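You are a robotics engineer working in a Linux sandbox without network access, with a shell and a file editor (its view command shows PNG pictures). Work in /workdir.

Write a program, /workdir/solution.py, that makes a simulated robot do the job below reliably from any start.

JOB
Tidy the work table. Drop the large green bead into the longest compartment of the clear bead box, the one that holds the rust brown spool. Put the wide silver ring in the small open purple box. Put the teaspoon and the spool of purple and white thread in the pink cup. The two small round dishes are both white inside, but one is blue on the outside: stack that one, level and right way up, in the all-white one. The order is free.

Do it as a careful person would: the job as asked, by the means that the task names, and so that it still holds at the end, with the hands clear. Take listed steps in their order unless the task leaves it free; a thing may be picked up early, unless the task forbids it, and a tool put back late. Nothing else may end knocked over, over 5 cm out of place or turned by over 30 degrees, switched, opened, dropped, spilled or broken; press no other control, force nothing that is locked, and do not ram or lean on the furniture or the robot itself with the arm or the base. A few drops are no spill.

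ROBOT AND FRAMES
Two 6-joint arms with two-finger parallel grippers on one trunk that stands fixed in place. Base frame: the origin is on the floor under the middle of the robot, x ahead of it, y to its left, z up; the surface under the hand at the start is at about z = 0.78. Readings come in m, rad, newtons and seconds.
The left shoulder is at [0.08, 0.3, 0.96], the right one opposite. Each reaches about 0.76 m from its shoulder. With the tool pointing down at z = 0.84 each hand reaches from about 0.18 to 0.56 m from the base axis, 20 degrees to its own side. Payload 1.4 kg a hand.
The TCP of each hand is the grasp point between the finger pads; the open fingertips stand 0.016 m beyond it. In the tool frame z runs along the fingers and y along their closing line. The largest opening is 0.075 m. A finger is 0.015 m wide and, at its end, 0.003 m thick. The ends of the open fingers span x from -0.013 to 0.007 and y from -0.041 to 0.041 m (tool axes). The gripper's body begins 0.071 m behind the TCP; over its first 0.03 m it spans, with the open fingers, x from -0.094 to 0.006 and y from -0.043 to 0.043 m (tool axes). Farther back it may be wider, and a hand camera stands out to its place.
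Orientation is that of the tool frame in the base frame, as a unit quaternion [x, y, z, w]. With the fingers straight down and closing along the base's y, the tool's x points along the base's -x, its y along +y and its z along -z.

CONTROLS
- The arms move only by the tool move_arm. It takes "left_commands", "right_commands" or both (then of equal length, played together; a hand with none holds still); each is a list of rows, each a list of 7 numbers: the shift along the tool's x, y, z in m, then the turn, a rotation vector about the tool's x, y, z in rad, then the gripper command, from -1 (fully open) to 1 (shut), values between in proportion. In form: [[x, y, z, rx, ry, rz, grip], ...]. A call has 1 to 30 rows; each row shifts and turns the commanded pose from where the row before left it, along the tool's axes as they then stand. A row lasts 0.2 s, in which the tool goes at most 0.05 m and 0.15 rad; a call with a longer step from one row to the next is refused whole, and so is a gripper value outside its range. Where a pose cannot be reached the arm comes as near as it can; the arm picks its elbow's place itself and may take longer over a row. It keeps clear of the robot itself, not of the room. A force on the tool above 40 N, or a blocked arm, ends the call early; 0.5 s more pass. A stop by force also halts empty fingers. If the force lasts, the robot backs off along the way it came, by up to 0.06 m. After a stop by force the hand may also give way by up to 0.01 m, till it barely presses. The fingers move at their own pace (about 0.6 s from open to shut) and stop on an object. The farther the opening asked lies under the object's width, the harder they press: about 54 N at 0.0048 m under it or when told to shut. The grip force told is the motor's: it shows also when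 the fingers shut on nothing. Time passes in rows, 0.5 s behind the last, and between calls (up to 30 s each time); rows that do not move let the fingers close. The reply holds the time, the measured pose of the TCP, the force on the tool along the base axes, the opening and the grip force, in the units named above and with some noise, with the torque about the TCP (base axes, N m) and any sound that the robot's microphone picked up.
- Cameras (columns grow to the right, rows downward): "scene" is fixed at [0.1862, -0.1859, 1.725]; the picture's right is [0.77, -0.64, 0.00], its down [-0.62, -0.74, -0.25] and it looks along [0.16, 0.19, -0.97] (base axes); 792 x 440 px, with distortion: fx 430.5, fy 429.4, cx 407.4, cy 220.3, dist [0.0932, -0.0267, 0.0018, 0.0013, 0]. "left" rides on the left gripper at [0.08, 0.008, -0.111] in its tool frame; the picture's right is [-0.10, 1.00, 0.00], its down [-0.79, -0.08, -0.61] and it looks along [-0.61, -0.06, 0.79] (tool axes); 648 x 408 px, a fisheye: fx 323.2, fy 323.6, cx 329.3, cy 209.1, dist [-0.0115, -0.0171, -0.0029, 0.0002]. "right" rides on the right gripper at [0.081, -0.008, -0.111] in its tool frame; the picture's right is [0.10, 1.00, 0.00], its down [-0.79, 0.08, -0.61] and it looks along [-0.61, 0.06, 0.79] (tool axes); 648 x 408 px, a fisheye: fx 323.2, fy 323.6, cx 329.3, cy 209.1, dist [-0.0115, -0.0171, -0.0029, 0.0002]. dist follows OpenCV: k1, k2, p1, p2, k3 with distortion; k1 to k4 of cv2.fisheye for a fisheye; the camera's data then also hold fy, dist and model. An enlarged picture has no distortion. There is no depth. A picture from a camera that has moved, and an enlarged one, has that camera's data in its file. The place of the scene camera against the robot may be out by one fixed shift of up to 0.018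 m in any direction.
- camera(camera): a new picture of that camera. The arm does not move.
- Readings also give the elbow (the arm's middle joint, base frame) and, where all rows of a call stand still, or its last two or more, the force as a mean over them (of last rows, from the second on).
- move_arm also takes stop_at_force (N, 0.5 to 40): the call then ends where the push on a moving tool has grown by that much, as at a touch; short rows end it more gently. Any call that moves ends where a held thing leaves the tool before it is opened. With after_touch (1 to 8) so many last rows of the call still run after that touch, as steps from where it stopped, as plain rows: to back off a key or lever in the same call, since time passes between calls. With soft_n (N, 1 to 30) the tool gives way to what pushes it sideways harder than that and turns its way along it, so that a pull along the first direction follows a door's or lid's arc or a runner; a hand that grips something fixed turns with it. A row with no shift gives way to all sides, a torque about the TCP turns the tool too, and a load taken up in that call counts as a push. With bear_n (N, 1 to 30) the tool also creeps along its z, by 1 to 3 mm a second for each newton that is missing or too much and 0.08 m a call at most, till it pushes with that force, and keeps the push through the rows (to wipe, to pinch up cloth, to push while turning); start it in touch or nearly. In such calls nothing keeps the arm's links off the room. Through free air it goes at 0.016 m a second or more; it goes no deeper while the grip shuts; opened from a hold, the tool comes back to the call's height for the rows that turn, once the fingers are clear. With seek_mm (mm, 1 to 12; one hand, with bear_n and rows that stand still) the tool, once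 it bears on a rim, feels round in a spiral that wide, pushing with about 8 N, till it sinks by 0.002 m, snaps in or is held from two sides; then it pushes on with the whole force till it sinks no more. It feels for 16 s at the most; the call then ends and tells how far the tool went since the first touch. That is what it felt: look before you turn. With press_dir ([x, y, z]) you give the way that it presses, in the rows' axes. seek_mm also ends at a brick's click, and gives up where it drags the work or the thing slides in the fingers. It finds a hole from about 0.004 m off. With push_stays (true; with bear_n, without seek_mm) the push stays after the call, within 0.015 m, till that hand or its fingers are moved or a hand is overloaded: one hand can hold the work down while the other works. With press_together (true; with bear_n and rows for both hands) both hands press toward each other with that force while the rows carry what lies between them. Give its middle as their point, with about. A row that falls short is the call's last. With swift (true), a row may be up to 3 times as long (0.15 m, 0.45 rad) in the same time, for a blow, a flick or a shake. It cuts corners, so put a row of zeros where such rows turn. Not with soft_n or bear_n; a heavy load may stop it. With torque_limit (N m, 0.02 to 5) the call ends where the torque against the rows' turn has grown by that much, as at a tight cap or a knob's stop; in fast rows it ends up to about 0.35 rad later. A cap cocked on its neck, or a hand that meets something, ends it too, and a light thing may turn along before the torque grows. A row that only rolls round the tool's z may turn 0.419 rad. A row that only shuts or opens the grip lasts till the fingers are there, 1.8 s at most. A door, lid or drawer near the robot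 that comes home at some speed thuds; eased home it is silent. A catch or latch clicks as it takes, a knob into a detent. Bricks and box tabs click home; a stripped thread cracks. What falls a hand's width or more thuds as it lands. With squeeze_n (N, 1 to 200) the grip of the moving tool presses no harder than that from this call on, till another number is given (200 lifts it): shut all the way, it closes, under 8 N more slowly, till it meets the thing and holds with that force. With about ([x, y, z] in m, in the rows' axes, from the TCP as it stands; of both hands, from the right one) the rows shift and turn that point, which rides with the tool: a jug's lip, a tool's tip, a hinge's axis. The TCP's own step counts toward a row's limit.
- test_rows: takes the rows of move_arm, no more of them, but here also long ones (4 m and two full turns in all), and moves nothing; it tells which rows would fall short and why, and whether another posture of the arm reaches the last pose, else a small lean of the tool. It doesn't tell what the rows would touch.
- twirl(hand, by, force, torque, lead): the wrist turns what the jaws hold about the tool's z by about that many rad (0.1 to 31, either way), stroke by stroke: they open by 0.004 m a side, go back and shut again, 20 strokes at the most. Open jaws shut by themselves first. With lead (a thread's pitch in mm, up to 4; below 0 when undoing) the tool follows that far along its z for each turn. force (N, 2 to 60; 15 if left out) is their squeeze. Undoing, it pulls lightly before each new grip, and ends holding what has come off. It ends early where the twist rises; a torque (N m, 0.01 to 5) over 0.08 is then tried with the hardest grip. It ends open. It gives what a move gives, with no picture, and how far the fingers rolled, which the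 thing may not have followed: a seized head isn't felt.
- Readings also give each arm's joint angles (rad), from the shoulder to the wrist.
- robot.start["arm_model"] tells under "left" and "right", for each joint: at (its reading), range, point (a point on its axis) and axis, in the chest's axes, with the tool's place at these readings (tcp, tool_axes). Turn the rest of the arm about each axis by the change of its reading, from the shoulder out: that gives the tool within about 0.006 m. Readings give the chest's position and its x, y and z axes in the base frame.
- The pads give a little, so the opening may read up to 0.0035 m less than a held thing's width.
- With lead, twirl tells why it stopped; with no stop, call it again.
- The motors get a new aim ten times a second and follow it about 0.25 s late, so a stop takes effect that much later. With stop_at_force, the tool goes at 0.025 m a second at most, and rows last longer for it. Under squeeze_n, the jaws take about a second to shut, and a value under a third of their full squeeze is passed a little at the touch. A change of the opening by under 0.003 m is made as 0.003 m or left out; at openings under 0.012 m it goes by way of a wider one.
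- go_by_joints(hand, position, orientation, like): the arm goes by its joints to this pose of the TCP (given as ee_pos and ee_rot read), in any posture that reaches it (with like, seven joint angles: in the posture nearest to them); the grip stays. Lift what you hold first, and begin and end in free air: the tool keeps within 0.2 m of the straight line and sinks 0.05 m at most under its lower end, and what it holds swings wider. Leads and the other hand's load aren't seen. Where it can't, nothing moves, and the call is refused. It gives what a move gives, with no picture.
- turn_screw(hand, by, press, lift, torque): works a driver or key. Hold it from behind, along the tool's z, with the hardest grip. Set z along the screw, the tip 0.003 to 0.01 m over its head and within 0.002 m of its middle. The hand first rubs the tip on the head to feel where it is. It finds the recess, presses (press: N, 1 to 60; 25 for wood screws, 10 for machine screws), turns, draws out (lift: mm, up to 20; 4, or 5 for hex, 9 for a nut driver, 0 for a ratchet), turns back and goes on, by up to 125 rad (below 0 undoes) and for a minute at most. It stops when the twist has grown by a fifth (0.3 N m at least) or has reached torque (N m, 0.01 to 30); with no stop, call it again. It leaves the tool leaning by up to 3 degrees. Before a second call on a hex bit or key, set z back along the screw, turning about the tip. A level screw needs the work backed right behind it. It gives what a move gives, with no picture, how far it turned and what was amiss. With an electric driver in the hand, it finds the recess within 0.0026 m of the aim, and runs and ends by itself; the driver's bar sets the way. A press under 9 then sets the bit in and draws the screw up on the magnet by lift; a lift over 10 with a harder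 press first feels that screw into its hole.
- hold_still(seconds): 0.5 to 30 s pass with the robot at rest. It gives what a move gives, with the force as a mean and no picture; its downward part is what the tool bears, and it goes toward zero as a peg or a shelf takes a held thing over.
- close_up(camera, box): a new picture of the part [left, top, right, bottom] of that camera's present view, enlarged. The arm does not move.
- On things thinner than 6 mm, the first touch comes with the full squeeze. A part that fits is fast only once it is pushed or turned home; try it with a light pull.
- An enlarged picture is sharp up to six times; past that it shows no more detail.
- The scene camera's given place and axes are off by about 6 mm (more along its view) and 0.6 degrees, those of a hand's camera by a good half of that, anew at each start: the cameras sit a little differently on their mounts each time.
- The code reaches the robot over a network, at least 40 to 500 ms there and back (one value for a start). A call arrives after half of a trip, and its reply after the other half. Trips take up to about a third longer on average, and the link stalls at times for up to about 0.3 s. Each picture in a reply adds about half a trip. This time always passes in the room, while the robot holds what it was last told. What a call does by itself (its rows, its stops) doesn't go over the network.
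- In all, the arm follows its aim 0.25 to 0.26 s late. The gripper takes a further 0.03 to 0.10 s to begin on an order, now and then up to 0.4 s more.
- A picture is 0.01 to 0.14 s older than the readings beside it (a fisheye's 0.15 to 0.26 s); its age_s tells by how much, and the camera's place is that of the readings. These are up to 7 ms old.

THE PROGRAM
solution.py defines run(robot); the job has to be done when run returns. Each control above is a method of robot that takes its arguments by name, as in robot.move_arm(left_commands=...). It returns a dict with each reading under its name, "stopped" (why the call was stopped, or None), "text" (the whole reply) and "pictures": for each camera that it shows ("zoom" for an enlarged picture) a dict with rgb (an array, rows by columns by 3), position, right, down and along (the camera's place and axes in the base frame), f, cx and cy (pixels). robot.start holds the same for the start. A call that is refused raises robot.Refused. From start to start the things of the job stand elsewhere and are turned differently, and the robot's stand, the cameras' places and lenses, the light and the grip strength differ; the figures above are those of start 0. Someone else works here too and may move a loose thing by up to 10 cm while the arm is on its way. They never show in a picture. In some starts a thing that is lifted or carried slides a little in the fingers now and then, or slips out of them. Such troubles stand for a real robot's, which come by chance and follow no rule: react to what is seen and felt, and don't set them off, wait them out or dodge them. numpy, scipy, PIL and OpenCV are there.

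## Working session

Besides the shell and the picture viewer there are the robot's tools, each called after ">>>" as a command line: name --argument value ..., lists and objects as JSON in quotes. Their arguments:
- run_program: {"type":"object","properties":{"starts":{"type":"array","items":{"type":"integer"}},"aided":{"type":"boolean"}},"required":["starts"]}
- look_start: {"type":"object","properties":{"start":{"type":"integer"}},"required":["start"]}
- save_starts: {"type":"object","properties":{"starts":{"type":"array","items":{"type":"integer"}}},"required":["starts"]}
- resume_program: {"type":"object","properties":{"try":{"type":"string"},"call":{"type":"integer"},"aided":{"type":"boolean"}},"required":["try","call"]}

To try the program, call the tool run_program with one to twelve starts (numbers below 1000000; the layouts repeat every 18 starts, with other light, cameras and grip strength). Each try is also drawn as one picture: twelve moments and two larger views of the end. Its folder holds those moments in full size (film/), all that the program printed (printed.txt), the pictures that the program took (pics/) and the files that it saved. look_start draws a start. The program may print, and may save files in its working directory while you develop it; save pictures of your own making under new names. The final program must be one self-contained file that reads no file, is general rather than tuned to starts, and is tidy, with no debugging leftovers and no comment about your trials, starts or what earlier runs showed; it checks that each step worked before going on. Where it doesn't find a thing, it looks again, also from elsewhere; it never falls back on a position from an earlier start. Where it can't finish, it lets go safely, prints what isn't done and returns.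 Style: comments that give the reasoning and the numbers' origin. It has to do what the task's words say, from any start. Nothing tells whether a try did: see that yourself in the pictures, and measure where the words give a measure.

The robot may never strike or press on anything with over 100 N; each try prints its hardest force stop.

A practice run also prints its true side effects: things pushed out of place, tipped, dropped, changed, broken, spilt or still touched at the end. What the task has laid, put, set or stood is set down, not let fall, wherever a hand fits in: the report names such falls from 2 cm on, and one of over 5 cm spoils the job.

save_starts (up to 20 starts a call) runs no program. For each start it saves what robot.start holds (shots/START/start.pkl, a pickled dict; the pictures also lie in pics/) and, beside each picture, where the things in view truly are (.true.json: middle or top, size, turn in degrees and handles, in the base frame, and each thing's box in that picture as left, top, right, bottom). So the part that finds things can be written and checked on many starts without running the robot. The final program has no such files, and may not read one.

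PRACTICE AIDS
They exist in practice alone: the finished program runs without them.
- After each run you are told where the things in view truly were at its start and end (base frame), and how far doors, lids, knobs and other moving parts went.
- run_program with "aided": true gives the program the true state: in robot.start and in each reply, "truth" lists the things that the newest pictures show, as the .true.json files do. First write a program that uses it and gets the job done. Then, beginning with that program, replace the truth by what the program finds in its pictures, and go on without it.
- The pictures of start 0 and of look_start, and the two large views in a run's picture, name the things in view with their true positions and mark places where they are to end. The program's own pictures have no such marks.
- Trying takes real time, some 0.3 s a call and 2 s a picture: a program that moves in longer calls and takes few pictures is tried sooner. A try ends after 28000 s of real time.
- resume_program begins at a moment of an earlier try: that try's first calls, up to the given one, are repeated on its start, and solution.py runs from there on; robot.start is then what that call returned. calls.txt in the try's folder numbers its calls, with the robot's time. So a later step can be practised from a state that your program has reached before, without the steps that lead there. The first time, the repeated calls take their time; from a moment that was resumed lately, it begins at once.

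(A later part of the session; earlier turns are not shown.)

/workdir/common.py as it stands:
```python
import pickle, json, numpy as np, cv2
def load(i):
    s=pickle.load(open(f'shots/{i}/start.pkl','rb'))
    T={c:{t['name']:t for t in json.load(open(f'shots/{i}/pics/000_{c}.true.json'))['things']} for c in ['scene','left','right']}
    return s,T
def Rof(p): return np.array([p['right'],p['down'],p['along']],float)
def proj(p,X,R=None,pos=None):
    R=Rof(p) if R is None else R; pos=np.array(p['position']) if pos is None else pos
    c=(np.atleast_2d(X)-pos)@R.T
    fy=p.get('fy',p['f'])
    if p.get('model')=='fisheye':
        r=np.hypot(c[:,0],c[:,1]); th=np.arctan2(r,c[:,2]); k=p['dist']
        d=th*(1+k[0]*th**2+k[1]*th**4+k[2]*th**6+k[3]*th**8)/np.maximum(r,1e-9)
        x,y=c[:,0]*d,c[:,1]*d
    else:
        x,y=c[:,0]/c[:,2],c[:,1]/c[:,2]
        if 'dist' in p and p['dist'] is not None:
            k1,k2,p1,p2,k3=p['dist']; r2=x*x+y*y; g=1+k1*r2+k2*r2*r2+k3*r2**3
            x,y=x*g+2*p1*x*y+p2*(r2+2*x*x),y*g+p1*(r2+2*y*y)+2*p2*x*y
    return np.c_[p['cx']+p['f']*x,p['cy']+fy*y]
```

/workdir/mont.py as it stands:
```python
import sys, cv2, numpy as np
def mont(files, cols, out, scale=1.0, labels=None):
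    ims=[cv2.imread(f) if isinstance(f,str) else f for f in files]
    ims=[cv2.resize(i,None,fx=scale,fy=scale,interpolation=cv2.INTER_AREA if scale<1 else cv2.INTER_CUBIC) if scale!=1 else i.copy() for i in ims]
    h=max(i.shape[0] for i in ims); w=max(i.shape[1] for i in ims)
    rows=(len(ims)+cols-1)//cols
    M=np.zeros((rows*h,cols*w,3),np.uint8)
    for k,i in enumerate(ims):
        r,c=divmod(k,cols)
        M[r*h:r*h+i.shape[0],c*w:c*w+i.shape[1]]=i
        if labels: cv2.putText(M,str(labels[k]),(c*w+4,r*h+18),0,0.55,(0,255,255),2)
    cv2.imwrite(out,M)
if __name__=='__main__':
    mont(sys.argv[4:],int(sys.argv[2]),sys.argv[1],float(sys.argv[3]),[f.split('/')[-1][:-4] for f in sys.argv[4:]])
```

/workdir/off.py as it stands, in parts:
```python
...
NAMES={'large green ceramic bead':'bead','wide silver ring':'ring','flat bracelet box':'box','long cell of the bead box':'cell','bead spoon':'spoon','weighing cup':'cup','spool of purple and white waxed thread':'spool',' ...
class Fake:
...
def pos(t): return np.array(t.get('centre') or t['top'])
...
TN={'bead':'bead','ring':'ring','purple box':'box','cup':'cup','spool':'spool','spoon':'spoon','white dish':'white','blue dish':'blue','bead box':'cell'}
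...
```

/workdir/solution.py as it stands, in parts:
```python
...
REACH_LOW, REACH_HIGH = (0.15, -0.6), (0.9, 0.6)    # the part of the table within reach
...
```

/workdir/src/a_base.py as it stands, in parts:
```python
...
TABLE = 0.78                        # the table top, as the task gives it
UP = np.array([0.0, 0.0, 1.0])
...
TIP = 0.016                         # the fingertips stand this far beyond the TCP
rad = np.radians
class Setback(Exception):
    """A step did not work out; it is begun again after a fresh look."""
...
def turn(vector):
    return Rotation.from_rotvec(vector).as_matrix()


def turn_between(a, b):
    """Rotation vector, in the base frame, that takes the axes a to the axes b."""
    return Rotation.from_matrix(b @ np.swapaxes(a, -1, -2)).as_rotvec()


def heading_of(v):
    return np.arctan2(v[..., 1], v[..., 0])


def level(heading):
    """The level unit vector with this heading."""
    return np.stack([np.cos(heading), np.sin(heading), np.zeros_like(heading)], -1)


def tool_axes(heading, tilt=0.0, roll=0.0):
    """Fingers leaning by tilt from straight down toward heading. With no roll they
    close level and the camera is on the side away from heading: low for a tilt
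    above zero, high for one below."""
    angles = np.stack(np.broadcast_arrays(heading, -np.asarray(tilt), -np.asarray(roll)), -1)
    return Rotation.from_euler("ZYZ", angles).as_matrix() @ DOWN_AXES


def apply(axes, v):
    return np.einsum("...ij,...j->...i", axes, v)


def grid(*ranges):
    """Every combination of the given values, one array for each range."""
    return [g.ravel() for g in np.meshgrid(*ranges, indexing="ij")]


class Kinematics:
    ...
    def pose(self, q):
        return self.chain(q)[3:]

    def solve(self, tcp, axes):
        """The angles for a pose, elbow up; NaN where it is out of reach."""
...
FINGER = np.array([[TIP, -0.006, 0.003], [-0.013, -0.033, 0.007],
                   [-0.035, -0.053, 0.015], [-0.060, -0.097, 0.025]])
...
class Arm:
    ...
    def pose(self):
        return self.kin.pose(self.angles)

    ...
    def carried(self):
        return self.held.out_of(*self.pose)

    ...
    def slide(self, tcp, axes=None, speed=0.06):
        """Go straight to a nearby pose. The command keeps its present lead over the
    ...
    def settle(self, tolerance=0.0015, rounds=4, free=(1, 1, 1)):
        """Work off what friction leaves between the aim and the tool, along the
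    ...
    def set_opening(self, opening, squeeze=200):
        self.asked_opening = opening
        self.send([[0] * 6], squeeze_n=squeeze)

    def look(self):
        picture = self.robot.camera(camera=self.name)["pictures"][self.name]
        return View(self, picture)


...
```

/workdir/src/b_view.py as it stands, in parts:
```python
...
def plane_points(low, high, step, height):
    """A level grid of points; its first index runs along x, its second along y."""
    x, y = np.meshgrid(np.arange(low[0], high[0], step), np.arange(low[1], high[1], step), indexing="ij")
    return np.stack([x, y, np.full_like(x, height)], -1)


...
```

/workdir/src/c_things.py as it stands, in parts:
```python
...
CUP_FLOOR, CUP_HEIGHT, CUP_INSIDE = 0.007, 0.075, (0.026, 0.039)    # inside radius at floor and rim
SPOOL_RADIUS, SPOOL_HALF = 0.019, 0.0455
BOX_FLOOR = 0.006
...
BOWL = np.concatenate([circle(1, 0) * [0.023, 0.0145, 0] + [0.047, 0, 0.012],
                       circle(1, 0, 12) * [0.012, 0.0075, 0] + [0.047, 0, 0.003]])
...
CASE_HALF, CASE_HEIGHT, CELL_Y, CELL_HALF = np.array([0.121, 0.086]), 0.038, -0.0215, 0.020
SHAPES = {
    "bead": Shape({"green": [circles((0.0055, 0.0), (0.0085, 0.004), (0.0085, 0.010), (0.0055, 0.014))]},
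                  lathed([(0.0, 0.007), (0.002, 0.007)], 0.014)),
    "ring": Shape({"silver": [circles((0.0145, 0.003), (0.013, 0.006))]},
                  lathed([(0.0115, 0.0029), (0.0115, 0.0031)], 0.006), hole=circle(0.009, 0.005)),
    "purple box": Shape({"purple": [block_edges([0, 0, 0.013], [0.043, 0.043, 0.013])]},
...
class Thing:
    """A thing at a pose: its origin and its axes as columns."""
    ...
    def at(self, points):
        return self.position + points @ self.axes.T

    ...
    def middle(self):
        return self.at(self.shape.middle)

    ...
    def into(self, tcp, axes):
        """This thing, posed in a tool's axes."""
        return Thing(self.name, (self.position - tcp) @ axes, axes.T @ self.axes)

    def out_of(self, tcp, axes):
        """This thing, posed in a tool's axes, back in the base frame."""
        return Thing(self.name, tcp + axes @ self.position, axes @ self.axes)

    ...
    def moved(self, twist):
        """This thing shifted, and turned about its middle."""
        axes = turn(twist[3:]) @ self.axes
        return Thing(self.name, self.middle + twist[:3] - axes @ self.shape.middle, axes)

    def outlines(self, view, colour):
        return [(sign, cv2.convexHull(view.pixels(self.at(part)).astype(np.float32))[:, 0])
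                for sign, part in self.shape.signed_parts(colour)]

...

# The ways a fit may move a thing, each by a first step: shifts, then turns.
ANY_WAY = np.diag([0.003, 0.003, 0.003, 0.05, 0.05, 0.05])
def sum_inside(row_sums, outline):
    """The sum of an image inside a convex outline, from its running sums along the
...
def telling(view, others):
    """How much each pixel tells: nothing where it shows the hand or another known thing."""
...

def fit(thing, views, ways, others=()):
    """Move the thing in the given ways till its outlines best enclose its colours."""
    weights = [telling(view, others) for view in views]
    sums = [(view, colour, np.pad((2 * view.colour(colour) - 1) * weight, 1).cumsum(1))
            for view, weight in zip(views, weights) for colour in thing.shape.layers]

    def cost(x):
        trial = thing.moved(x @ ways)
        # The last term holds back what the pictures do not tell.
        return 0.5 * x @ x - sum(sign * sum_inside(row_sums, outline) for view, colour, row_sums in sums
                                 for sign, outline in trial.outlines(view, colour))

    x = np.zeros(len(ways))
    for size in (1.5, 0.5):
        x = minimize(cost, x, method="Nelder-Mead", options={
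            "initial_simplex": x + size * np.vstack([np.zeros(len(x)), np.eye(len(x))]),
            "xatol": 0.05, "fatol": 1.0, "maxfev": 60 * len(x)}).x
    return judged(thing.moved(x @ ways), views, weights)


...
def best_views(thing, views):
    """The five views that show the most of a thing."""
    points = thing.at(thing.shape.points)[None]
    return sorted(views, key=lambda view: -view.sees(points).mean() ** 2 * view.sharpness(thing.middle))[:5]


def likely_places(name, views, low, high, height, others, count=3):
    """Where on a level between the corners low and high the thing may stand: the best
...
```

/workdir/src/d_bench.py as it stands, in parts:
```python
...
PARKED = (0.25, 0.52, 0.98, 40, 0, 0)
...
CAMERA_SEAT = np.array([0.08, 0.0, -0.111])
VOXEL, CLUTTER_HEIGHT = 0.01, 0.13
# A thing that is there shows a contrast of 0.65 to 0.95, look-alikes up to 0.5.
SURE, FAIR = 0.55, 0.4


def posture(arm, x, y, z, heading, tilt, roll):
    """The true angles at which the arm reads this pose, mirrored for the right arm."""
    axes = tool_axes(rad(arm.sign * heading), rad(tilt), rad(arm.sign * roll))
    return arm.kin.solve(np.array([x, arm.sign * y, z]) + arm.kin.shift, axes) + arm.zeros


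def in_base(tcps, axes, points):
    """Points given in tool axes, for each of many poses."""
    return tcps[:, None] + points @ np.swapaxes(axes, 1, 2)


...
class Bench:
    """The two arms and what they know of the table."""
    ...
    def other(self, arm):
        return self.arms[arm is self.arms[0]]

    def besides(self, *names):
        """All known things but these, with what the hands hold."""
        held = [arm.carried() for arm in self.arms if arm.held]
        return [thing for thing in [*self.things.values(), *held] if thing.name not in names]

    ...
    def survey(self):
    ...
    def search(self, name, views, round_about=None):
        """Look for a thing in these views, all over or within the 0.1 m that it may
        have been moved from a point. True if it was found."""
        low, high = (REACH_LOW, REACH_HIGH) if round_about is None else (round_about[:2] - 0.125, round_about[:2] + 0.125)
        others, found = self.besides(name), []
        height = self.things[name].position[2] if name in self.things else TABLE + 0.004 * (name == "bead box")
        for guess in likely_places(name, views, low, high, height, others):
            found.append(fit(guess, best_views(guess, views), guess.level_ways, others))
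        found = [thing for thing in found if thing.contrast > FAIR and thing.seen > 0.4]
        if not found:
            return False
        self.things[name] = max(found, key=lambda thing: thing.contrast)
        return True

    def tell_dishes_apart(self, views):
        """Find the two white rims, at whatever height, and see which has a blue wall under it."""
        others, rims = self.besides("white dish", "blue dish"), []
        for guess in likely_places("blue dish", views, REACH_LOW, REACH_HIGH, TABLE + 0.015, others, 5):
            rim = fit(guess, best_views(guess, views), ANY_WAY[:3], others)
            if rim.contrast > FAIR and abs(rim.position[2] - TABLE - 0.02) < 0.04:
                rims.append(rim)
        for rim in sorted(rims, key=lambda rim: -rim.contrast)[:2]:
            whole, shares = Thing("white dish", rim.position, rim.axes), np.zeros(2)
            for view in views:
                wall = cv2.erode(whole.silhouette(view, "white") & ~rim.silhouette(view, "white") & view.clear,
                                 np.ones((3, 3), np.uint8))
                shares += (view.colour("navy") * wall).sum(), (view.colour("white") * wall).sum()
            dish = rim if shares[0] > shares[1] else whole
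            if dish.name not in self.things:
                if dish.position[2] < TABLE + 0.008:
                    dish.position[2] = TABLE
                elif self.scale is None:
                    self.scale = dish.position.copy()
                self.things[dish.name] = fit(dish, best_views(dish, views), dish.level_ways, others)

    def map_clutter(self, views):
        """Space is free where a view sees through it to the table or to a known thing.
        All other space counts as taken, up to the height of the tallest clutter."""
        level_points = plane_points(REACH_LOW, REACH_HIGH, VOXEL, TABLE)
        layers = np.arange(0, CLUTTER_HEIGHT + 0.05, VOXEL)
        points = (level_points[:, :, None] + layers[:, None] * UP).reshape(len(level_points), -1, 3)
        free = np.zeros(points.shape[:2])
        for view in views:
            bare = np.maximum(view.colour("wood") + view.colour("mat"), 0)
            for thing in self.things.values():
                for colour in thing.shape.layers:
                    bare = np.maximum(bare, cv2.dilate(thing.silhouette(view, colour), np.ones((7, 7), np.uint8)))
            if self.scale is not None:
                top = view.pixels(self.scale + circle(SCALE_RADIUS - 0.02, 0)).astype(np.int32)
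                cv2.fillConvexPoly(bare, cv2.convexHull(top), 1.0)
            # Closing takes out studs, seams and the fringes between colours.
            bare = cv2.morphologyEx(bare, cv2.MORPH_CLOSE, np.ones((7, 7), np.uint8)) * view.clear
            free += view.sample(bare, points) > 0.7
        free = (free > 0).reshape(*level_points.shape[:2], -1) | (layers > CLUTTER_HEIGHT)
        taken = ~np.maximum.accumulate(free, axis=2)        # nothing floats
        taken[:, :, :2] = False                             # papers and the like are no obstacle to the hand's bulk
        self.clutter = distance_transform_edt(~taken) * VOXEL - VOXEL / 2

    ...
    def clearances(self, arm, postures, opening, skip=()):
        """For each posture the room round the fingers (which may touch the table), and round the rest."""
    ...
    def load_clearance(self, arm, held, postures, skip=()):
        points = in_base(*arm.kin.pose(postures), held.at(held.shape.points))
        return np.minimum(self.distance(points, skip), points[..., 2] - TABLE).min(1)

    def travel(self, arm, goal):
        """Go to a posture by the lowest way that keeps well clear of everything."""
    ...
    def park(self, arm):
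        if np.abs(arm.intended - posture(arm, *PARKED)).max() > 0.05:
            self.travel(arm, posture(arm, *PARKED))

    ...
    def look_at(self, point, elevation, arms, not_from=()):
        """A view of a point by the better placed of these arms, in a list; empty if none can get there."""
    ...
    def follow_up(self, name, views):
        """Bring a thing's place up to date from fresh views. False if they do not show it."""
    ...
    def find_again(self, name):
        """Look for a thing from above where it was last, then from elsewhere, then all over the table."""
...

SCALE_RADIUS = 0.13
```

View /workdir/v/a.png

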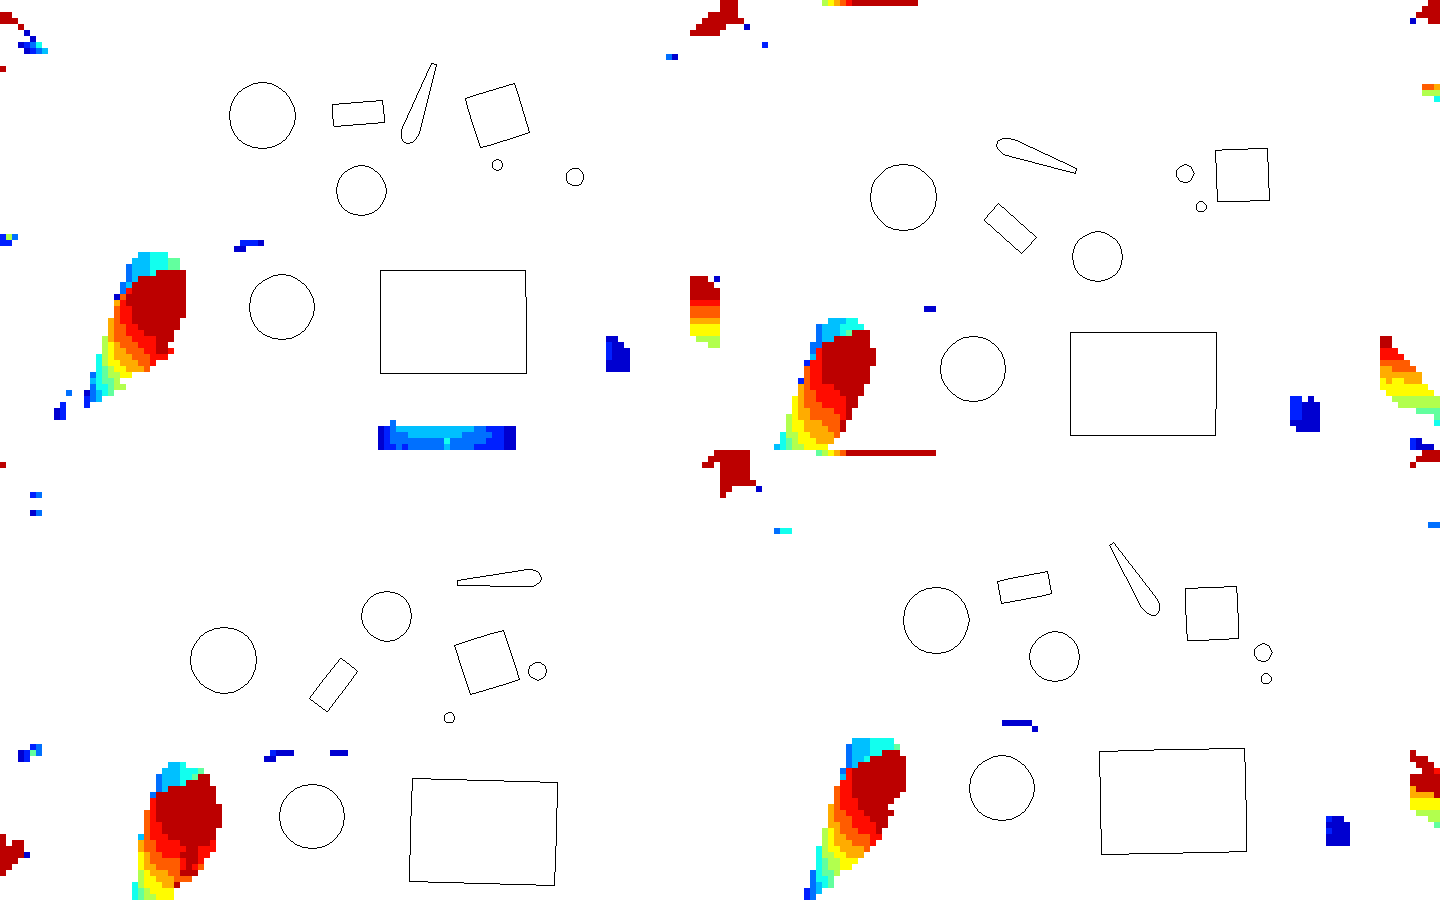

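```bash
cd /workdir && python3 - <<'EOF'
s=open('src/d_bench.py').read()
s=s.replace("\n\nSCALE_RADIUS = 0.13\n","")
s=s.replace("VOXEL, CLUTTER_HEIGHT = 0.01, 0.13\n","VOXEL, CLUTTER_HEIGHT, SCALE_RADIUS = 0.01, 0.13, 0.14\n").replace("SCALE_RADIUS - 0.02","SCALE_RADIUS - 0.03")
open('src/d_bench.py','w').write(s)
EOF
cat > src/e_jobs.py <<'EOF'
# ------------------------------------------------------------------ the five jobs

HEADINGS = rad(np.arange(-180, 180, 15))


class Options:
    """Tool poses to choose from. Costs are reckoned in millimetres of lost clearance.
    The hand starts from the pose plus come, and leaves to the pose plus go."""

    def __init__(self, tcps, axes, cost, come, go=None):
        self.tcps, self.axes, self.cost = tcps, axes, cost
        self.come = np.broadcast_to(come, tcps.shape)
        self.go = self.come if go is None else np.broadcast_to(go, tcps.shape)

    def __getitem__(self, index):
        return Options(*(values[index] for values in (self.tcps, self.axes, self.cost, self.come, self.go)))


def pinch(points, axes, depth):
    """The TCPs that bring these points between the pads, with the fingers' lowest corner depth below."""
    x, z = grid(np.arange(-0.03, 0.0061, 0.001), np.arange(TIP - 0.025, TIP + 1e-6, 0.001))
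    pad = np.stack([x, 0 * x, z], -1)[x >= np.interp(-z, -FINGER[:, 0], FINGER[:, 1]) - 1e-6]
    heights = axes[:, 2] @ pad.T
    heights -= heights.min(1, keepdims=True) + depth
    weights = np.exp(-(heights / 0.0012) ** 2 - ((pad - [0, 0, TIP]) ** 2).sum(1) / 0.02 ** 2)
    return points - apply(axes, weights @ pad / weights.sum(1, keepdims=True))


def lowered(held, axes, own_point, places, floor):
    """The TCPs that bring a point of the held thing over these places, and its lowest point to floor."""
    tcps = places - axes @ held.at(own_point)
    tcps[:, 2] = floor - (axes[:, 2] @ held.at(held.shape.points).T).min(1)
    return tcps


def hanging(direction, heading, lean, aside):
    """Tool axes that point a direction of the tool's x-z plane down, with the fingers toward
    heading; its upper end then leans back toward the hand by lean, and sideways by aside."""
    tilt = np.arctan2(direction[0], direction[2])
    heading = heading + np.pi * (tilt < 0)
    return turn(aside[:, None] * level(heading)) @ tool_axes(heading, tilt - np.sign(tilt) * lean)


def room_in_cup(cup, points):
    """How far inside the cup's wall these points are; ample for those above its rim."""
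    own = cup.own(points)
    inside = np.interp(own[..., 2], [CUP_FLOOR, CUP_HEIGHT], CUP_INSIDE) - np.hypot(own[..., 0], own[..., 1])
    return np.where(own[..., 2] < CUP_HEIGHT + 0.01, inside, 1.0).min(-1)


class Job:
    """One thing and where it goes."""
    name = goal = None
    opening = width = None      # fingers apart on the way in; least and most reading on the thing
    squeeze = 25                # newtons
    slides = ()                 # the ways (tool axes) in which it can move in the fingers so that it matters
    in_goal = ()                # what else may already be there

    def grasps(self, thing):
        raise NotImplementedError

    def places(self, bench, held):
        raise NotImplementedError

    def resting(self, bench, views):
        """The thing as these views show it in its goal; None if it is not rightly there."""
        raise NotImplementedError


class BeadJob(Job):
    name, goal, opening, width = "bead", "bead box", 0.036, (0.009, 0.021)

    def grasps(self, thing):
        heading, tilt = grid(HEADINGS, rad([-24, -12, 0, 12, 24, 34]))
        axes = tool_axes(heading, tilt)
        return Options(pinch(thing.middle, axes, 0.006), axes, 6 * np.abs(tilt), 0.06 * UP)

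    def places(self, bench, held):
        """As deep in the free half of the compartment as the fingers fit. The box is far off,
        so the hand leans over its front rows."""
        case = bench.things[self.goal]
        heading, tilt, roll, along, fall = grid(rad(np.arange(-60, 61, 15)), rad(np.arange(20, 71, 7)),
                                                rad(np.arange(-120, 121, 20)), [0.04, 0.065], np.arange(0.012, 0.046, 0.004))
        axes = tool_axes(heading, tilt, roll)
        places = case.at(np.stack([along, np.full_like(along, CELL_Y), 0 * along], -1))
        tcps = lowered(held, axes, held.shape.middle, places, case.position[2] + 0.002 + fall)
        return Options(tcps, axes, 500 * fall + 60 * np.abs(along - 0.06), 0.045 * UP - 0.02 * axes[:, :, 2])

    def resting(self, bench, views):
        case = bench.things[self.goal]
        floor = case.at(np.array([0.06, CELL_Y, 0.002]))
        for thing in candidates(self.name, views, floor[:2] - 0.07, floor[:2] + 0.07, floor[2], []):
            x, y, _ = case.own(thing.middle)
            if abs(y - CELL_Y) < CELL_HALF and abs(x) < CASE_HALF[0]:
                return thing
        return None


class RingJob(Job):
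    name, goal, opening, width = "ring", "purple box", 0.047, (0.022, 0.032)

    def grasps(self, thing):
        # The ring is 6 mm high, so the fingertips are sent 1.5 mm into the table, to touch it for sure.
        heading, tilt = grid(HEADINGS, rad([-24, -12, 0, 12, 24, 34]))
        axes = tool_axes(heading, tilt)
        return Options(pinch(thing.middle, axes, 0.003) - 0.0015 * UP, axes, 10 * np.abs(tilt), 0.06 * UP)

    def places(self, bench, held):
        box = bench.things[self.goal]
        heading, tilt, roll, fall = grid(HEADINGS, rad([0, 12, 24, 34]), rad(np.arange(-180, 180, 45)), [0.003, 0.006, 0.01, 0.015])
        axes = tool_axes(heading, tilt, roll)
        slant = np.arccos(np.clip(axes[:, 2] @ held.axes[:, 2], -1, 1))
        tcps = lowered(held, axes, held.shape.middle, box.position, box.position[2] + BOX_FLOOR + fall)
        return Options(tcps, axes, 1200 * fall + 10 * slant, 0.06 * UP)

    def resting(self, bench, views):
        box = bench.things[self.goal]
        floor = box.at(BOX_FLOOR * UP)
        for thing in candidates(self.name, views, floor[:2] - 0.04, floor[:2] + 0.04, floor[2], []):
            if np.abs(box.own(thing.middle)[:2]).max() < 0.035:
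                return thing
        return None


class DishJob(Job):
    """The dish is wider than the fingers open, so it is pinched by its wall, one finger in it and one under it."""
    name, goal, opening, width, squeeze = "blue dish", "white dish", 0.017, (0.0008, 0.009), 45
    slides = ANY_WAY
    SLOPE = rad(42)
    NESTED = 0.009              # how much higher it stands in the other dish

    def grasps(self, thing):
        heading, roll = grid(rad(np.arange(-180, 180, 7.5)), rad([-90, 90]))
        axes = tool_axes(heading, np.pi / 2 - self.SLOPE, roll)
        rim = thing.at(0.0225 * UP) - 0.0535 * level(heading)
        # The pads widen toward -x, so their middle is 4 mm that way.
        return Options(rim + axes @ [0.004, 0, 0], axes, 0 * heading, -0.05 * axes[:, :, 2], 0.04 * UP)

    def places(self, bench, held):
        under = bench.things[self.goal]
        axes = turn(rad(np.arange(-180, 180, 7.5))[:, None] * UP) @ held.axes.T
        tcps = under.position + self.NESTED * UP - axes @ held.position
        return Options(tcps, axes, np.zeros(len(axes)), 0.05 * UP, -0.04 * axes[:, :, 2])

    def resting(self, bench, views):
        under = bench.things[self.goal]
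        thing = fit(Thing(self.name, under.position + self.NESTED * UP, np.eye(3)), views, ANY_WAY[:5], [under])
        off = thing.position - under.position
        level_enough = thing.axes[2, 2] > np.cos(rad(5))
        return thing if level_enough and np.hypot(*off[:2]) < 0.008 and 0.003 < off[2] < 0.018 else None


class SpoolJob(Job):
    """The spool is longer than the cup is wide. It is taken near one end with the fingers slanting
    along it, so that it can be stood up in the cup without the hand lying flat."""
    name, goal, opening, width = "spool", "cup", 0.056, (0.03, 0.042)
    slides = ANY_WAY[[0, 2, 4]]

    def grasps(self, thing):
        end, from_middle, tilt, aside = grid([-1, 1], [0.025, 0.031], rad([-34, -27, -20, 25, 33, 40]), rad([-20, -10, 0, 10, 20]))
        toward = end[:, None] * thing.axes[:, 0]        # from the fingers to the end that goes down
        axes = turn(aside[:, None] * toward) @ tool_axes(heading_of(toward) + np.pi * (tilt < 0), tilt)
        tcps = pinch(thing.middle - from_middle[:, None] * toward, axes, 0.010)
        return Options(tcps, axes, 10 * np.abs(aside) + 300 * (from_middle - 0.025), 0.065 * UP)

    def places(self, bench, held):
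        """Upright by the cup's far wall, which leaves the spoon a gap on the near side."""
        cup = bench.things[self.goal]
        end = np.sign(held.axes[:, 0] @ (held.middle - [0, 0, TIP / 2]))
        heading, lean, aside, shift, fall = grid(HEADINGS, rad([-6, 0, 6, 12]), rad([-8, 0, 8]), [0.0, 0.004], [0.002, 0.008, 0.015, 0.023, 0.032])
        axes = hanging(end * held.axes[:, 0], heading, lean, aside)
        foot = held.shape.middle + [end * SPOOL_HALF, 0, 0]
        tcps = lowered(held, axes, foot, cup.position + np.outer(shift, [1, 0, 0]), cup.position[2] + CUP_FLOOR + 0.003 + fall)
        room = room_in_cup(cup, in_base(tcps, axes, held.at(held.shape.points)))
        cost = 700 * fall + 20 * np.hypot(lean, aside) - 600 * shift + 3000 * np.maximum(0.003 - room, 0)
        return Options(tcps, axes, cost, (CUP_HEIGHT + 0.01 - fall)[:, None] * UP, 0.06 * UP)[room > 0]

    def resting(self, bench, views):
        cup = bench.things[self.goal]
        guesses = []
        for heading, lean in [(0.0, 0.0)] + list(zip(*grid(HEADINGS[::3], rad([11, 22])))):
            axes = turn(heading * UP) @ turn([0, np.pi / 2 + lean, 0])
            guesses.append(Thing(self.name, cup.at((CUP_FLOOR + SPOOL_HALF) * UP) - axes @ SHAPES[self.name].middle, axes))
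        thing = best_fit(guesses, views, ANY_WAY[[0, 1, 3, 4]], [cup])
        return thing if thing.contrast > FAIR and room_in_cup(cup, thing.middle[None]) > 0.01 else None


class SpoonJob(Job):
    """The spoon goes in bowl first beside the spool, and is held slantwise like it."""
    name, goal, opening, width = "spoon", "cup", 0.028, (0.002, 0.013)
    slides = ANY_WAY[[0, 2, 4]]
    in_goal = ("spool",)

    def grasps(self, thing):
        along, tilt, aside = grid([-0.018, -0.026, -0.034], rad([-34, -27, -20, -10, 10, 20, 30, 38]), rad([-10, 0, 10]))
        toward = thing.axes[:, 0]
        axes = turn(aside[:, None] * toward) @ tool_axes(heading_of(toward) + np.pi * (tilt < 0), tilt)
        points = thing.at(np.stack([along, 0 * along, np.full_like(along, 0.005)], -1))
        return Options(pinch(points, axes, 0.005) - 0.001 * UP, axes, 25 * np.abs(aside) - 150 * along, 0.06 * UP)

    def places(self, bench, held):
        cup, spool = bench.things[self.goal], bench.things.get("spool")
        heading, lean, back, fall = grid(HEADINGS, rad([-6, 0, 6, 12, 18]), [-0.026, -0.02, 0.0, 0.016, 0.02, 0.024, 0.028],
                                         [0.003, 0.01, 0.017, 0.026, 0.036])
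        axes = hanging(held.axes[:, 0], heading, lean, 0 * lean)
        places = cup.position - back[:, None] * level(heading)
        tcps = lowered(held, axes, np.array([0.047, 0, 0.007]), places, cup.position[2] + CUP_FLOOR + fall)
        points = in_base(tcps, axes, held.at(held.shape.points))
        room = room_in_cup(cup, points)
        if spool is not None:
            # A gentle touch only shoves the spool aside, so it has 2 mm less of radius here.
            for lift in (0.0, 0.025, 0.05):
                own = spool.own(points + lift * UP) - spool.shape.middle
                apart = np.maximum(np.hypot(own[..., 1], own[..., 2]) - SPOOL_RADIUS + 0.002, np.abs(own[..., 0]) - SPOOL_HALF)
                room = np.minimum(room, apart.min(1))
        cost = 500 * fall + 2000 * np.maximum(0.003 - room, 0)
        return Options(tcps, axes, cost, (2 * SPOOL_HALF + 0.015 - fall)[:, None] * UP, 0.07 * UP)[room > -0.003]

    def resting(self, bench, views):
        cup, guesses = bench.things[self.goal], []
        for heading, lean, back in zip(*grid(HEADINGS, rad([10, 20, 30, 40]), [-0.015, 0.0, 0.018])):
            axes = turn(heading * UP) @ turn([0, np.pi / 2 + lean, 0])
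            tip = cup.at((CUP_FLOOR + 0.003) * UP) + back * level(heading)
            guesses.append(Thing(self.name, tip - axes @ [0.07, 0, 0.012], axes))
        thing = best_fit(guesses, views, ANY_WAY[:5], bench.besides(self.name))
        return thing if thing.contrast > 0.3 and room_in_cup(cup, thing.at(BOWL).mean(0)[None]) < 0.04 else None


# Small things first; the spool before the spoon, which then fills the gap that is left.
JOBS = [BeadJob(), RingJob(), DishJob(), SpoolJob(), SpoonJob()]


EOF
cat > src/f_work.py <<'EOF'
# ------------------------------------------------------------------ taking and putting

def rate(bench, arm, options, opening, skip=(), held=None, held_skip=()):
    """A score for each option: room round the hand and in the joints, less its cost."""
    offsets = [0 * options.come, 0.35 * options.come, options.come, options.go]
    postures = [arm.kin.solve(options.tcps + offset, options.axes) for offset in offsets]
    slack = np.min([arm.slack(q) for q in postures], 0)
    plain = np.where(slack > 0.04, 25 * np.minimum(slack, 0.22) - options.cost, -np.inf)
    scores = np.full(len(plain), -np.inf)
    order = np.argsort(-plain)[:np.isfinite(plain).sum()]
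    for first in range(0, len(order), 300):
        some = order[first:first + 300]
        if plain[some[0]] < scores.max() - 8:   # the rest could hardly catch up
            break
        fingers, rest = np.full(len(some), 0.008), np.full(len(some), 0.025)
        for q in postures:
            now = bench.clearances(arm, q[some], opening, skip)
            fingers, rest = np.minimum(fingers, now[0]), np.minimum(rest, now[1])
            if held is not None:
                rest = np.minimum(rest, 0.006 + bench.load_clearance(arm, held, q[some], held_skip) * 4)
            keep = (fingers > 0.0015) & (rest > 0.004)
            some, fingers, rest = some[keep], fingers[keep], rest[keep]
            if not len(some):
                break
        scores[some] = plain[some] + 1200 * (fingers - 0.008) + 500 * (rest - 0.025)
    return scores


def plan_place(bench, arm, job, held, stay=False):
    """The best pose to let go in, and its score. With stay, one near the present pose is preferred."""
    options = job.places(bench, held)
    if stay:
        options.cost = options.cost + 8 * np.linalg.norm(turn_between(arm.pose[1], options.axes), axis=1)
    # The dish's lower finger has to go right down to the other dish's wall.
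    skip = (job.name, job.goal) if isinstance(job, DishJob) else (job.name,)
    scores = rate(bench, arm, options, job.width[1] + 0.006, skip, held, (job.name, job.goal, *job.in_goal))
    return (scores.max(), options[scores.argmax()]) if len(scores) else (-np.inf, None)


def plan_grasp(bench, job):
    """The arm and grasp that do best for both taking the thing and putting it down."""
    thing, plans = bench.things[job.name], []
    options = job.grasps(thing)
    for arm in bench.arms:
        scores, tried = rate(bench, arm, options, job.opening, (job.name,)), []
        for k in np.argsort(-scores)[:np.isfinite(scores).sum()]:
            held = thing.into(options.tcps[k], options.axes[k])
            # Grasps that hold the thing alike would be put down alike.
            mark = np.append(held.axes[:, 0 if thing.shape.period else 2] * 0.03, held.middle)
            if len(tried) < 10 and all(np.linalg.norm(mark - earlier) > 0.003 for earlier in tried):
                tried.append(mark)
                plans.append((scores[k] + plan_place(bench, arm, job, held)[0], arm, options[k]))
    score, arm, grasp = max(plans, key=lambda plan: plan[0], default=(-np.inf, None, None))
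    if not np.isfinite(score):
        raise Setback(f"no hand can take the {job.name} to its place from where it lies")
    return arm, grasp


def apart(a, b):
    """How far the points of a thing are from where they were, allowing for its symmetry."""
    return cdist(a.at(a.shape.points), b.at(b.shape.points)).min(1).max()


def check_grip(arm, job):
    if not job.width[0] < arm.opening < job.width[1]:
        raise Setback(f"the {job.name} is not in the fingers")


def take(bench, job):
    """Take the job's thing and lift it. Returns the arm that holds it."""
    for _ in range(4):
        for arm in bench.arms:
            bench.park(arm)
        arm, grasp = plan_grasp(bench, job)
        planned = bench.things[job.name]
        arm.set_opening(job.opening)
        bench.travel(arm, arm.kin.solve(grasp.tcps + grasp.come, grasp.axes))
        if not bench.follow_up(job.name, [arm.look()]):
            bench.find_again(job.name)
        elif apart(planned, bench.things[job.name]) < 0.01:
            break
    else:
        raise Setback(f"the {job.name} does not stay where it is seen")

    def aim():      # the grasp moves along with the thing
        now = bench.things[job.name]
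        swing = turn(((heading_of(now.axes[:, 0]) - heading_of(planned.axes[:, 0]) + np.pi / 2) % np.pi - np.pi / 2) * UP)
        return now.middle + swing @ (grasp.tcps - planned.middle), swing @ grasp.axes

    tcp, axes = aim()
    arm.slide(tcp + 0.7 * grasp.come, axes)
    arm.settle(0.003)
    arm.slide(tcp + 0.4 * grasp.come, axes)
    arm.settle(0.003)
    if not bench.follow_up(job.name, [arm.look()]) or apart(planned, bench.things[job.name]) > 0.015:
        arm.slide(tcp + grasp.come)
        raise Setback(f"the {job.name} has been moved")
    tcp, axes = aim()
    arm.slide(tcp + 0.12 * grasp.come, axes, 0.04)
    arm.settle()
    arm.slide(tcp, axes, 0.03)
    arm.settle(0.001, 3)
    arm.set_opening(0.0, job.squeeze)
    check_grip(arm, job)
    # Closing centres the thing between the pads; only its height in them is as the arm stands.
    arm.held = bench.things.pop(job.name).into(np.array([*tcp[:2], arm.pose[0][2]]), axes)
    arm.slide(tcp + grasp.go)
    check_grip(arm, job)
    return arm


def put(bench, arm, job):
    """Carry the held thing to its goal, see how both stand, and set it down."""
    place = None
    for attempt in range(5):
        score, place = plan_place(bench, arm, job, arm.held, attempt > 0)
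        if not np.isfinite(score):
            raise Setback(f"the {job.name} cannot be put down as it is held")
        over = place.tcps + place.come
        if attempt and np.linalg.norm(over - arm.pose[0]) < 0.025 and np.linalg.norm(turn_between(arm.pose[1], place.axes)) < 0.3:
            break
        bench.travel(arm, arm.kin.solve(over, place.axes))
        arm.settle(0.003)
        check_grip(arm, job)
        look_before_putting(bench, arm, job)
    else:
        raise Setback(f"the {job.goal} does not stay where it is seen")
    arm.slide(over, place.axes)
    arm.settle()
    for part in (0.6, 0.2):
        arm.slide(place.tcps + part * place.come, speed=0.04)
        arm.settle()
    arm.slide(place.tcps, speed=0.03)
    arm.settle(rounds=3)
    check_grip(arm, job)
    arm.set_opening(arm.opening + 0.011)
    bench.things[job.name], arm.held = arm.carried(), None
    arm.slide(place.tcps + place.go)


def look_before_putting(bench, arm, job):
    views = [arm.look()]
    goal = bench.things[job.goal]
    if len(job.slides):     # its own camera sees the held thing end on, so the other hand looks from the side
        views += bench.look_at((arm.carried().middle + goal.middle) / 2, 0.7, [bench.other(arm)], views)
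    found = bench.follow_up(job.goal, views)
    if len(job.slides):
        tcp, axes = arm.pose
        ways = np.hstack([job.slides[:, :3] @ axes.T, job.slides[:, 3:] @ axes.T])
        thing = fit(arm.carried(), views, ways, bench.besides(job.name))
        if thing.contrast > FAIR:
            arm.held = thing.into(tcp, axes)
        bench.park(bench.other(arm))
    if not found:
        bench.find_again(job.goal)


def is_done(bench, job):
    """Look from two sides whether the job's thing rests in its goal."""
    views = []
    for elevation in (1.4, 0.9):
        views += bench.look_at(bench.things[job.goal].middle, elevation, bench.arms, views)
    if not bench.follow_up(job.goal, views):
        bench.find_again(job.goal)
        return is_done(bench, job)
    thing = job.resting(bench, views)
    if thing is not None:
        bench.things[job.name] = thing
    return thing is not None


def run(robot):
    bench = Bench(robot)
    bench.survey()
    for job in JOBS:
        try:
            put(bench, take(bench, job), job)
            print(job.name, is_done(bench, job))
        except Setback as setback:
            print(setback)
            for arm in bench.arms:
                arm.set_opening(0.04)
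                arm.held = None
    for arm in bench.arms:
        bench.park(arm)
EOF
python3 - <<'EOF'
s=open('/workdir/src/c_things.py').read()
s=s.replace('''def fit(thing, views, ways, others=()):
    """Move the thing in the given ways till its outlines best enclose its colours."""
    weights = [telling(view, others) for view in views]
    sums = [(view, colour, np.pad((2 * view.colour(colour) - 1) * weight, 1).cumsum(1))
            for view, weight in zip(views, weights) for colour in thing.shape.layers]

    def cost(x):
        trial = thing.moved(x @ ways)
        # The last term holds back what the pictures do not tell.
        return 0.5 * x @ x - sum(sign * sum_inside(row_sums, outline) for view, colour, row_sums in sums
                                 for sign, outline in trial.outlines(view, colour))

    x = np.zeros(len(ways))
''','''def fit(thing, views, ways, others=()):
    return best_fit([thing], views, ways, others)


def best_fit(guesses, views, ways, others):
    """Move the best of the guesses in the given ways till its outlines best enclose its colours."""
    weights = [telling(view, others) for view in views]
    sums = [(view, colour, np.pad((2 * view.colour(colour) - 1) * weight, 1).cumsum(1))
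            for view, weight in zip(views, weights) for colour in guesses[0].shape.layers]

    def match(trial):
        return sum(sign * sum_inside(row_sums, outline) for view, colour, row_sums in sums
                   for sign, outline in trial.outlines(view, colour))

    def cost(x):    # the first term holds back what the pictures do not tell
        return 0.5 * x @ x - match(thing.moved(x @ ways))

    thing, x = max(guesses, key=match), np.zeros(len(ways))
''')
s+='''def candidates(name, views, low, high, height, others):
    """All fair matches of a thing standing on that level, the best first."""
    found = [fit(guess, best_views(guess, views), guess.level_ways, others)
             for guess in likely_places(name, views, low, high, height, others)]
    return sorted((thing for thing in found if thing.contrast > FAIR and thing.seen > 0.4), key=lambda thing: -thing.contrast)


'''
s=s.replace('''# The ways a fit may move''','''# A thing that is there shows a contrast of 0.65 to 0.95, look-alikes up to 0.5.
SURE, FAIR = 0.55, 0.4
# The ways a fit may move''')
open('/workdir/src/c_things.py','w').write(s)
s=open('/workdir/src/d_bench.py').read()
s=s.replace('''# A thing that is there shows a contrast of 0.65 to 0.95, look-alikes up to 0.5.
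SURE, FAIR = 0.55, 0.4
''','')
a=s.index("        others, found = self.besides(name), []"); b=s.index("    def tell_dishes_apart")
s=s[:a]+'''        height = self.things[name].position[2] if name in self.things else TABLE + 0.004 * (name == "bead box")
        found = candidates(name, views, low, high, height, self.besides(name))
        if found:
            self.things[name] = found[0]
        return bool(found)

'''+s[b:]
open('/workdir/src/d_bench.py','w').write(s)
EOF
cat > plan_test.py <<'EOF'
exec(open('off.py').read())
from common import load
import copy
def describe(arm,o):
    z=o.axes[:,2]; q=arm.kin.solve(o.tcps,o.axes); f,r=B.clearances(arm,q[None],0.03 if not hasattr(describe,'op') else describe.op,describe.skip)
    return 'z%.3f h%d t%d camz%+.0f sl%.2f f%.0f r%.0f'%(o.tcps[2],np.degrees(heading_of(z)),np.degrees(np.arccos(-z[2])),1000*(o.axes@CAMERA_SEAT)[2],arm.slack(q),f[0]*1e3,r[0]*1e3)
def make(i):
    s,TT=load(i); T={}
    for c in TT: T.update({NAMES.get(k,k):v for k,v in TT[c].items()})
    B=Bench(Fake(s))
    for a in B.arms:
        q=posture(a,*PARKED); a.aim=q-a.zeros; a.readings[a.name+'_joint angles']=np.insert(a.aim,2,0)
    for n,k in TN.items():
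        t=T[k]; p=pos(t).copy(); p[2]=t['foot_top_z'][0] if 'foot_top_z' in t else .784; R=turn(rad(t['yaw'])*UP) if SHAPES[n].period else np.eye(3)
        if n=='bead box': p=p-R@[0,CELL_Y,0]
        B.things[n]=Thing(n,p,R)
    B.scale=B.things['blue dish'].position+[0,0,.002]
    lp=plane_points(REACH_LOW,REACH_HIGH,VOXEL,TABLE); P=lp[:,:,None]+np.arange(0,.18,VOXEL)[:,None]*UP-B.scale*[1,1,0]
    taken=((np.hypot(P[...,0]-.03,P[...,1]+.205)<.076)&(P[...,2]<.9))|((abs(P[...,0]+.06)<.035)&(abs(P[...,1]+.205)<.04)&(P[...,2]<.84))
    B.clutter=distance_transform_edt(~taken)*VOXEL-VOXEL/2
    return B
for i in map(int,sys.argv[2:]):
    B=make(i)
    for job in JOBS:
        t=time.time()
        if job.name[:3] not in sys.argv[1] and sys.argv[1]!='all':
            if job.name=='spool':
                R=turn([0,np.pi/2,0]); B.things['spool']=Thing('spool',B.things['cup'].at(np.array([.004,0,CUP_FLOOR+SPOOL_HALF]))-R@SHAPES['spool'].middle,R)
            elif job.name!='spoon': B.things.pop(job.name)
            continue
        try: arm,g=plan_grasp(B,job)
        except Setback as e: print(i,e); continue
        held=B.things[job.name].into(g.tcps,g.axes); sc,p=plan_place(B,arm,job,held)
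        describe.skip=(job.name,); describe.op=job.opening; a=describe(arm,g); describe.op=job.width[1]+.006
        th=held.out_of(p.tcps,p.axes); low=th.at(th.shape.points)[:,2].min()
        print(i,job.name[:5],arm.name[0],a,'->',describe(arm,p),'low%.3f sc%.0f %.0fs'%(low,sc,time.time()-t))
        B.things.pop(job.name)
        if job.name=='spool':
            R=turn([0,np.pi/2,0]); B.things['spool']=Thing('spool',B.things['cup'].at(np.array([.004,0,CUP_FLOOR+SPOOL_HALF]))-R@SHAPES['spool'].middle,R)
EOF
(python3 plan_test.py all $(seq 0 8) > v/p1.txt 2>&1 & python3 plan_test.py all $(seq 9 17) > v/p2.txt 2>&1; wait); cat v/p1.txt v/p2.txt | sort -s -k2,2
```

```text
                                            ~~~~~~~~^^^^^^^
           ~~~~~~~~~~~~~~~~~~~~~~~~~~~~~~~~~~~~~~~~~~~~^~~~~~~~~~~~~~~~~~~~~~~~~~~~~~~~~~~~~~~~~~~~~~~~~~~~~~~~~~~~~~~~~~~~~~~~~~~~~~~~~~~~~~~~~~~~~~~~~~~~~~~~~~~~~~~~~~~~~~~~~~~~~~~
                                            ~~~~~~~~^^^^^^^
           ~~~~~~~~~~~~~~~~~~~~~~~~~~~~~~~~~~~~~~~~~~~~^~~~~~~~~~~~~~~~~~~~~~~~~~~~~~~~~~~~~~~~~~~~~~~~~~~~~~~~~~~~~~~~~~~~~~~~~~~~~~~~~~~~~~~~~~~~~~~~~~~~~~~~~~~~~~~~~~~~~~~~~~~~~~~
  File "/workdir/plan_test.py", line 36, in <module>
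  File "/workdir/plan_test.py", line 6, in describe
  File "/workdir/plan_test.py", line 36, in <module>
  File "/workdir/plan_test.py", line 6, in describe
  return 'z%.3f h%d t%d camz%+.0f sl%.2f f%.0f r%.0f'%(o.tcps[2],np.degrees(heading_of(z)),np.degrees(np.arccos(-z[2])),1000*(o.axes@CAMERA_SEAT)[2],arm.slack(q),f[0]*1e3,r[0]*1e3)
    return 'z%.3f h%d t%d camz%+.0f sl%.2f f%.0f r%.0f'%(o.tcps[2],np.degrees(heading_of(z)),np.degrees(np.arccos(-z[2])),1000*(o.axes@CAMERA_SEAT)[2],arm.slack(q),f[0]*1e3,r[0]*1e3)
  return 'z%.3f h%d t%d camz%+.0f sl%.2f f%.0f r%.0f'%(o.tcps[2],np.degrees(heading_of(z)),np.degrees(np.arccos(-z[2])),1000*(o.axes@CAMERA_SEAT)[2],arm.slack(q),f[0]*1e3,r[0]*1e3)
    return 'z%.3f h%d t%d camz%+.0f sl%.2f f%.0f r%.0f'%(o.tcps[2],np.degrees(heading_of(z)),np.degrees(np.arccos(-z[2])),1000*(o.axes@CAMERA_SEAT)[2],arm.slack(q),f[0]*1e3,r[0]*1e3)
Traceback (most recent call last):
Traceback (most recent call last):
/workdir/plan_test.py:6: RuntimeWarning: invalid value encountered in arccos
/workdir/plan_test.py:6: RuntimeWarning: invalid value encountered in arccos
0 bead l z0.797 h0 t0 camz+111 sl0.63 f9 r51 -> z0.829 h0 t41 camz+31 sl0.22 f8 r54 low0.814 sc-10 14s
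1 bead l z0.797 h0 t0 camz+111 sl0.26 f21 r24 -> z0.828 h-29 t48 camz+18 sl0.26 f6 r39 low0.814 sc-11 14s
2 bead l z0.797 h0 t0 camz+111 sl0.39 f22 r55 -> z0.843 h0 t61 camz+40 sl0.16 f6 r25 low0.830 sc-22 2s
3 bead l z0.797 h0 t0 camz+111 sl0.32 f51 r55 -> z0.842 h-30 t61 camz-2 sl0.21 f9 r28 low0.830 sc-18 4s
9 bead l z0.797 h0 t0 camz+111 sl0.38 f8 r55 -> z0.831 h-29 t54 camz+2 sl0.21 f7 r27 low0.818 sc-12 9s
ValueError: cannot convert float NaN to integer
ValueError: cannot convert float NaN to integer
0 no hand can take the blue dish to its place from where it lies
1 no hand can take the blue dish to its place from where it lies
2 no hand can take the blue dish to its place from where it lies
0 ring l z0.797 h-30 t12 camz+92 sl0.69 f69 r55 -> z0.806 h0 t0 camz+111 sl0.82 f4 r55 low0.789 sc-5 5s
1 ring l z0.797 h-14 t12 camz+92 sl0.65 f35 r55 -> z0.806 h0 t0 camz+111 sl0.77 f4 r55 low0.789 sc-5 4s
2 ring l z0.797 h-45 t12 camz+92 sl0.66 f22 r54 -> z0.809 h0 t0 camz+111 sl0.58 f7 r55 low0.792 sc-5 4s
    print(i,job.name[:5],arm.name[0],a,'->',describe(arm,p),'low%.3f sc%.0f %.0fs'%(low,sc,time.time()-t))
    print(i,job.name[:5],arm.name[0],a,'->',describe(arm,p),'low%.3f sc%.0f %.0fs'%(low,sc,time.time()-t))
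0 spool r z0.805 h-41 t27 camz+124 sl0.41 f21 r32 -> z0.859 h0 t64 camz-23 sl0.78 f7 r27 low0.792 sc1 2s
1 spool r z0.805 h-50 t27 camz+124 sl0.43 f11 r34 -> z0.859 h0 t64 camz-23 sl0.80 f7 r27 low0.792 sc1 2s
2 spool r z0.806 h48 t32 camz+50 sl0.68 f61 r34 -> z0.886 h-24 t57 camz+126 sl0.13 f8 r55 low0.805 sc-8 0s
0 spoon r z0.796 h-18 t27 camz+135 sl0.45 f44 r30 -> z0.879 h0 t69 camz-35 sl0.70 f7 r35 low0.790 sc0 2s
1 spoon l z0.796 h4 t26 camz+135 sl0.10 f278 r17 -> z0.879 h0 t69 camz-35 sl0.62 f7 r35 low0.790 sc0 2s
2 spoon l z0.796 h-110 t26 camz+135 sl0.24 f51 r30 -> z0.879 h0 t69 camz-35 sl0.73 f7 r35 low0.790 sc0 1s
```

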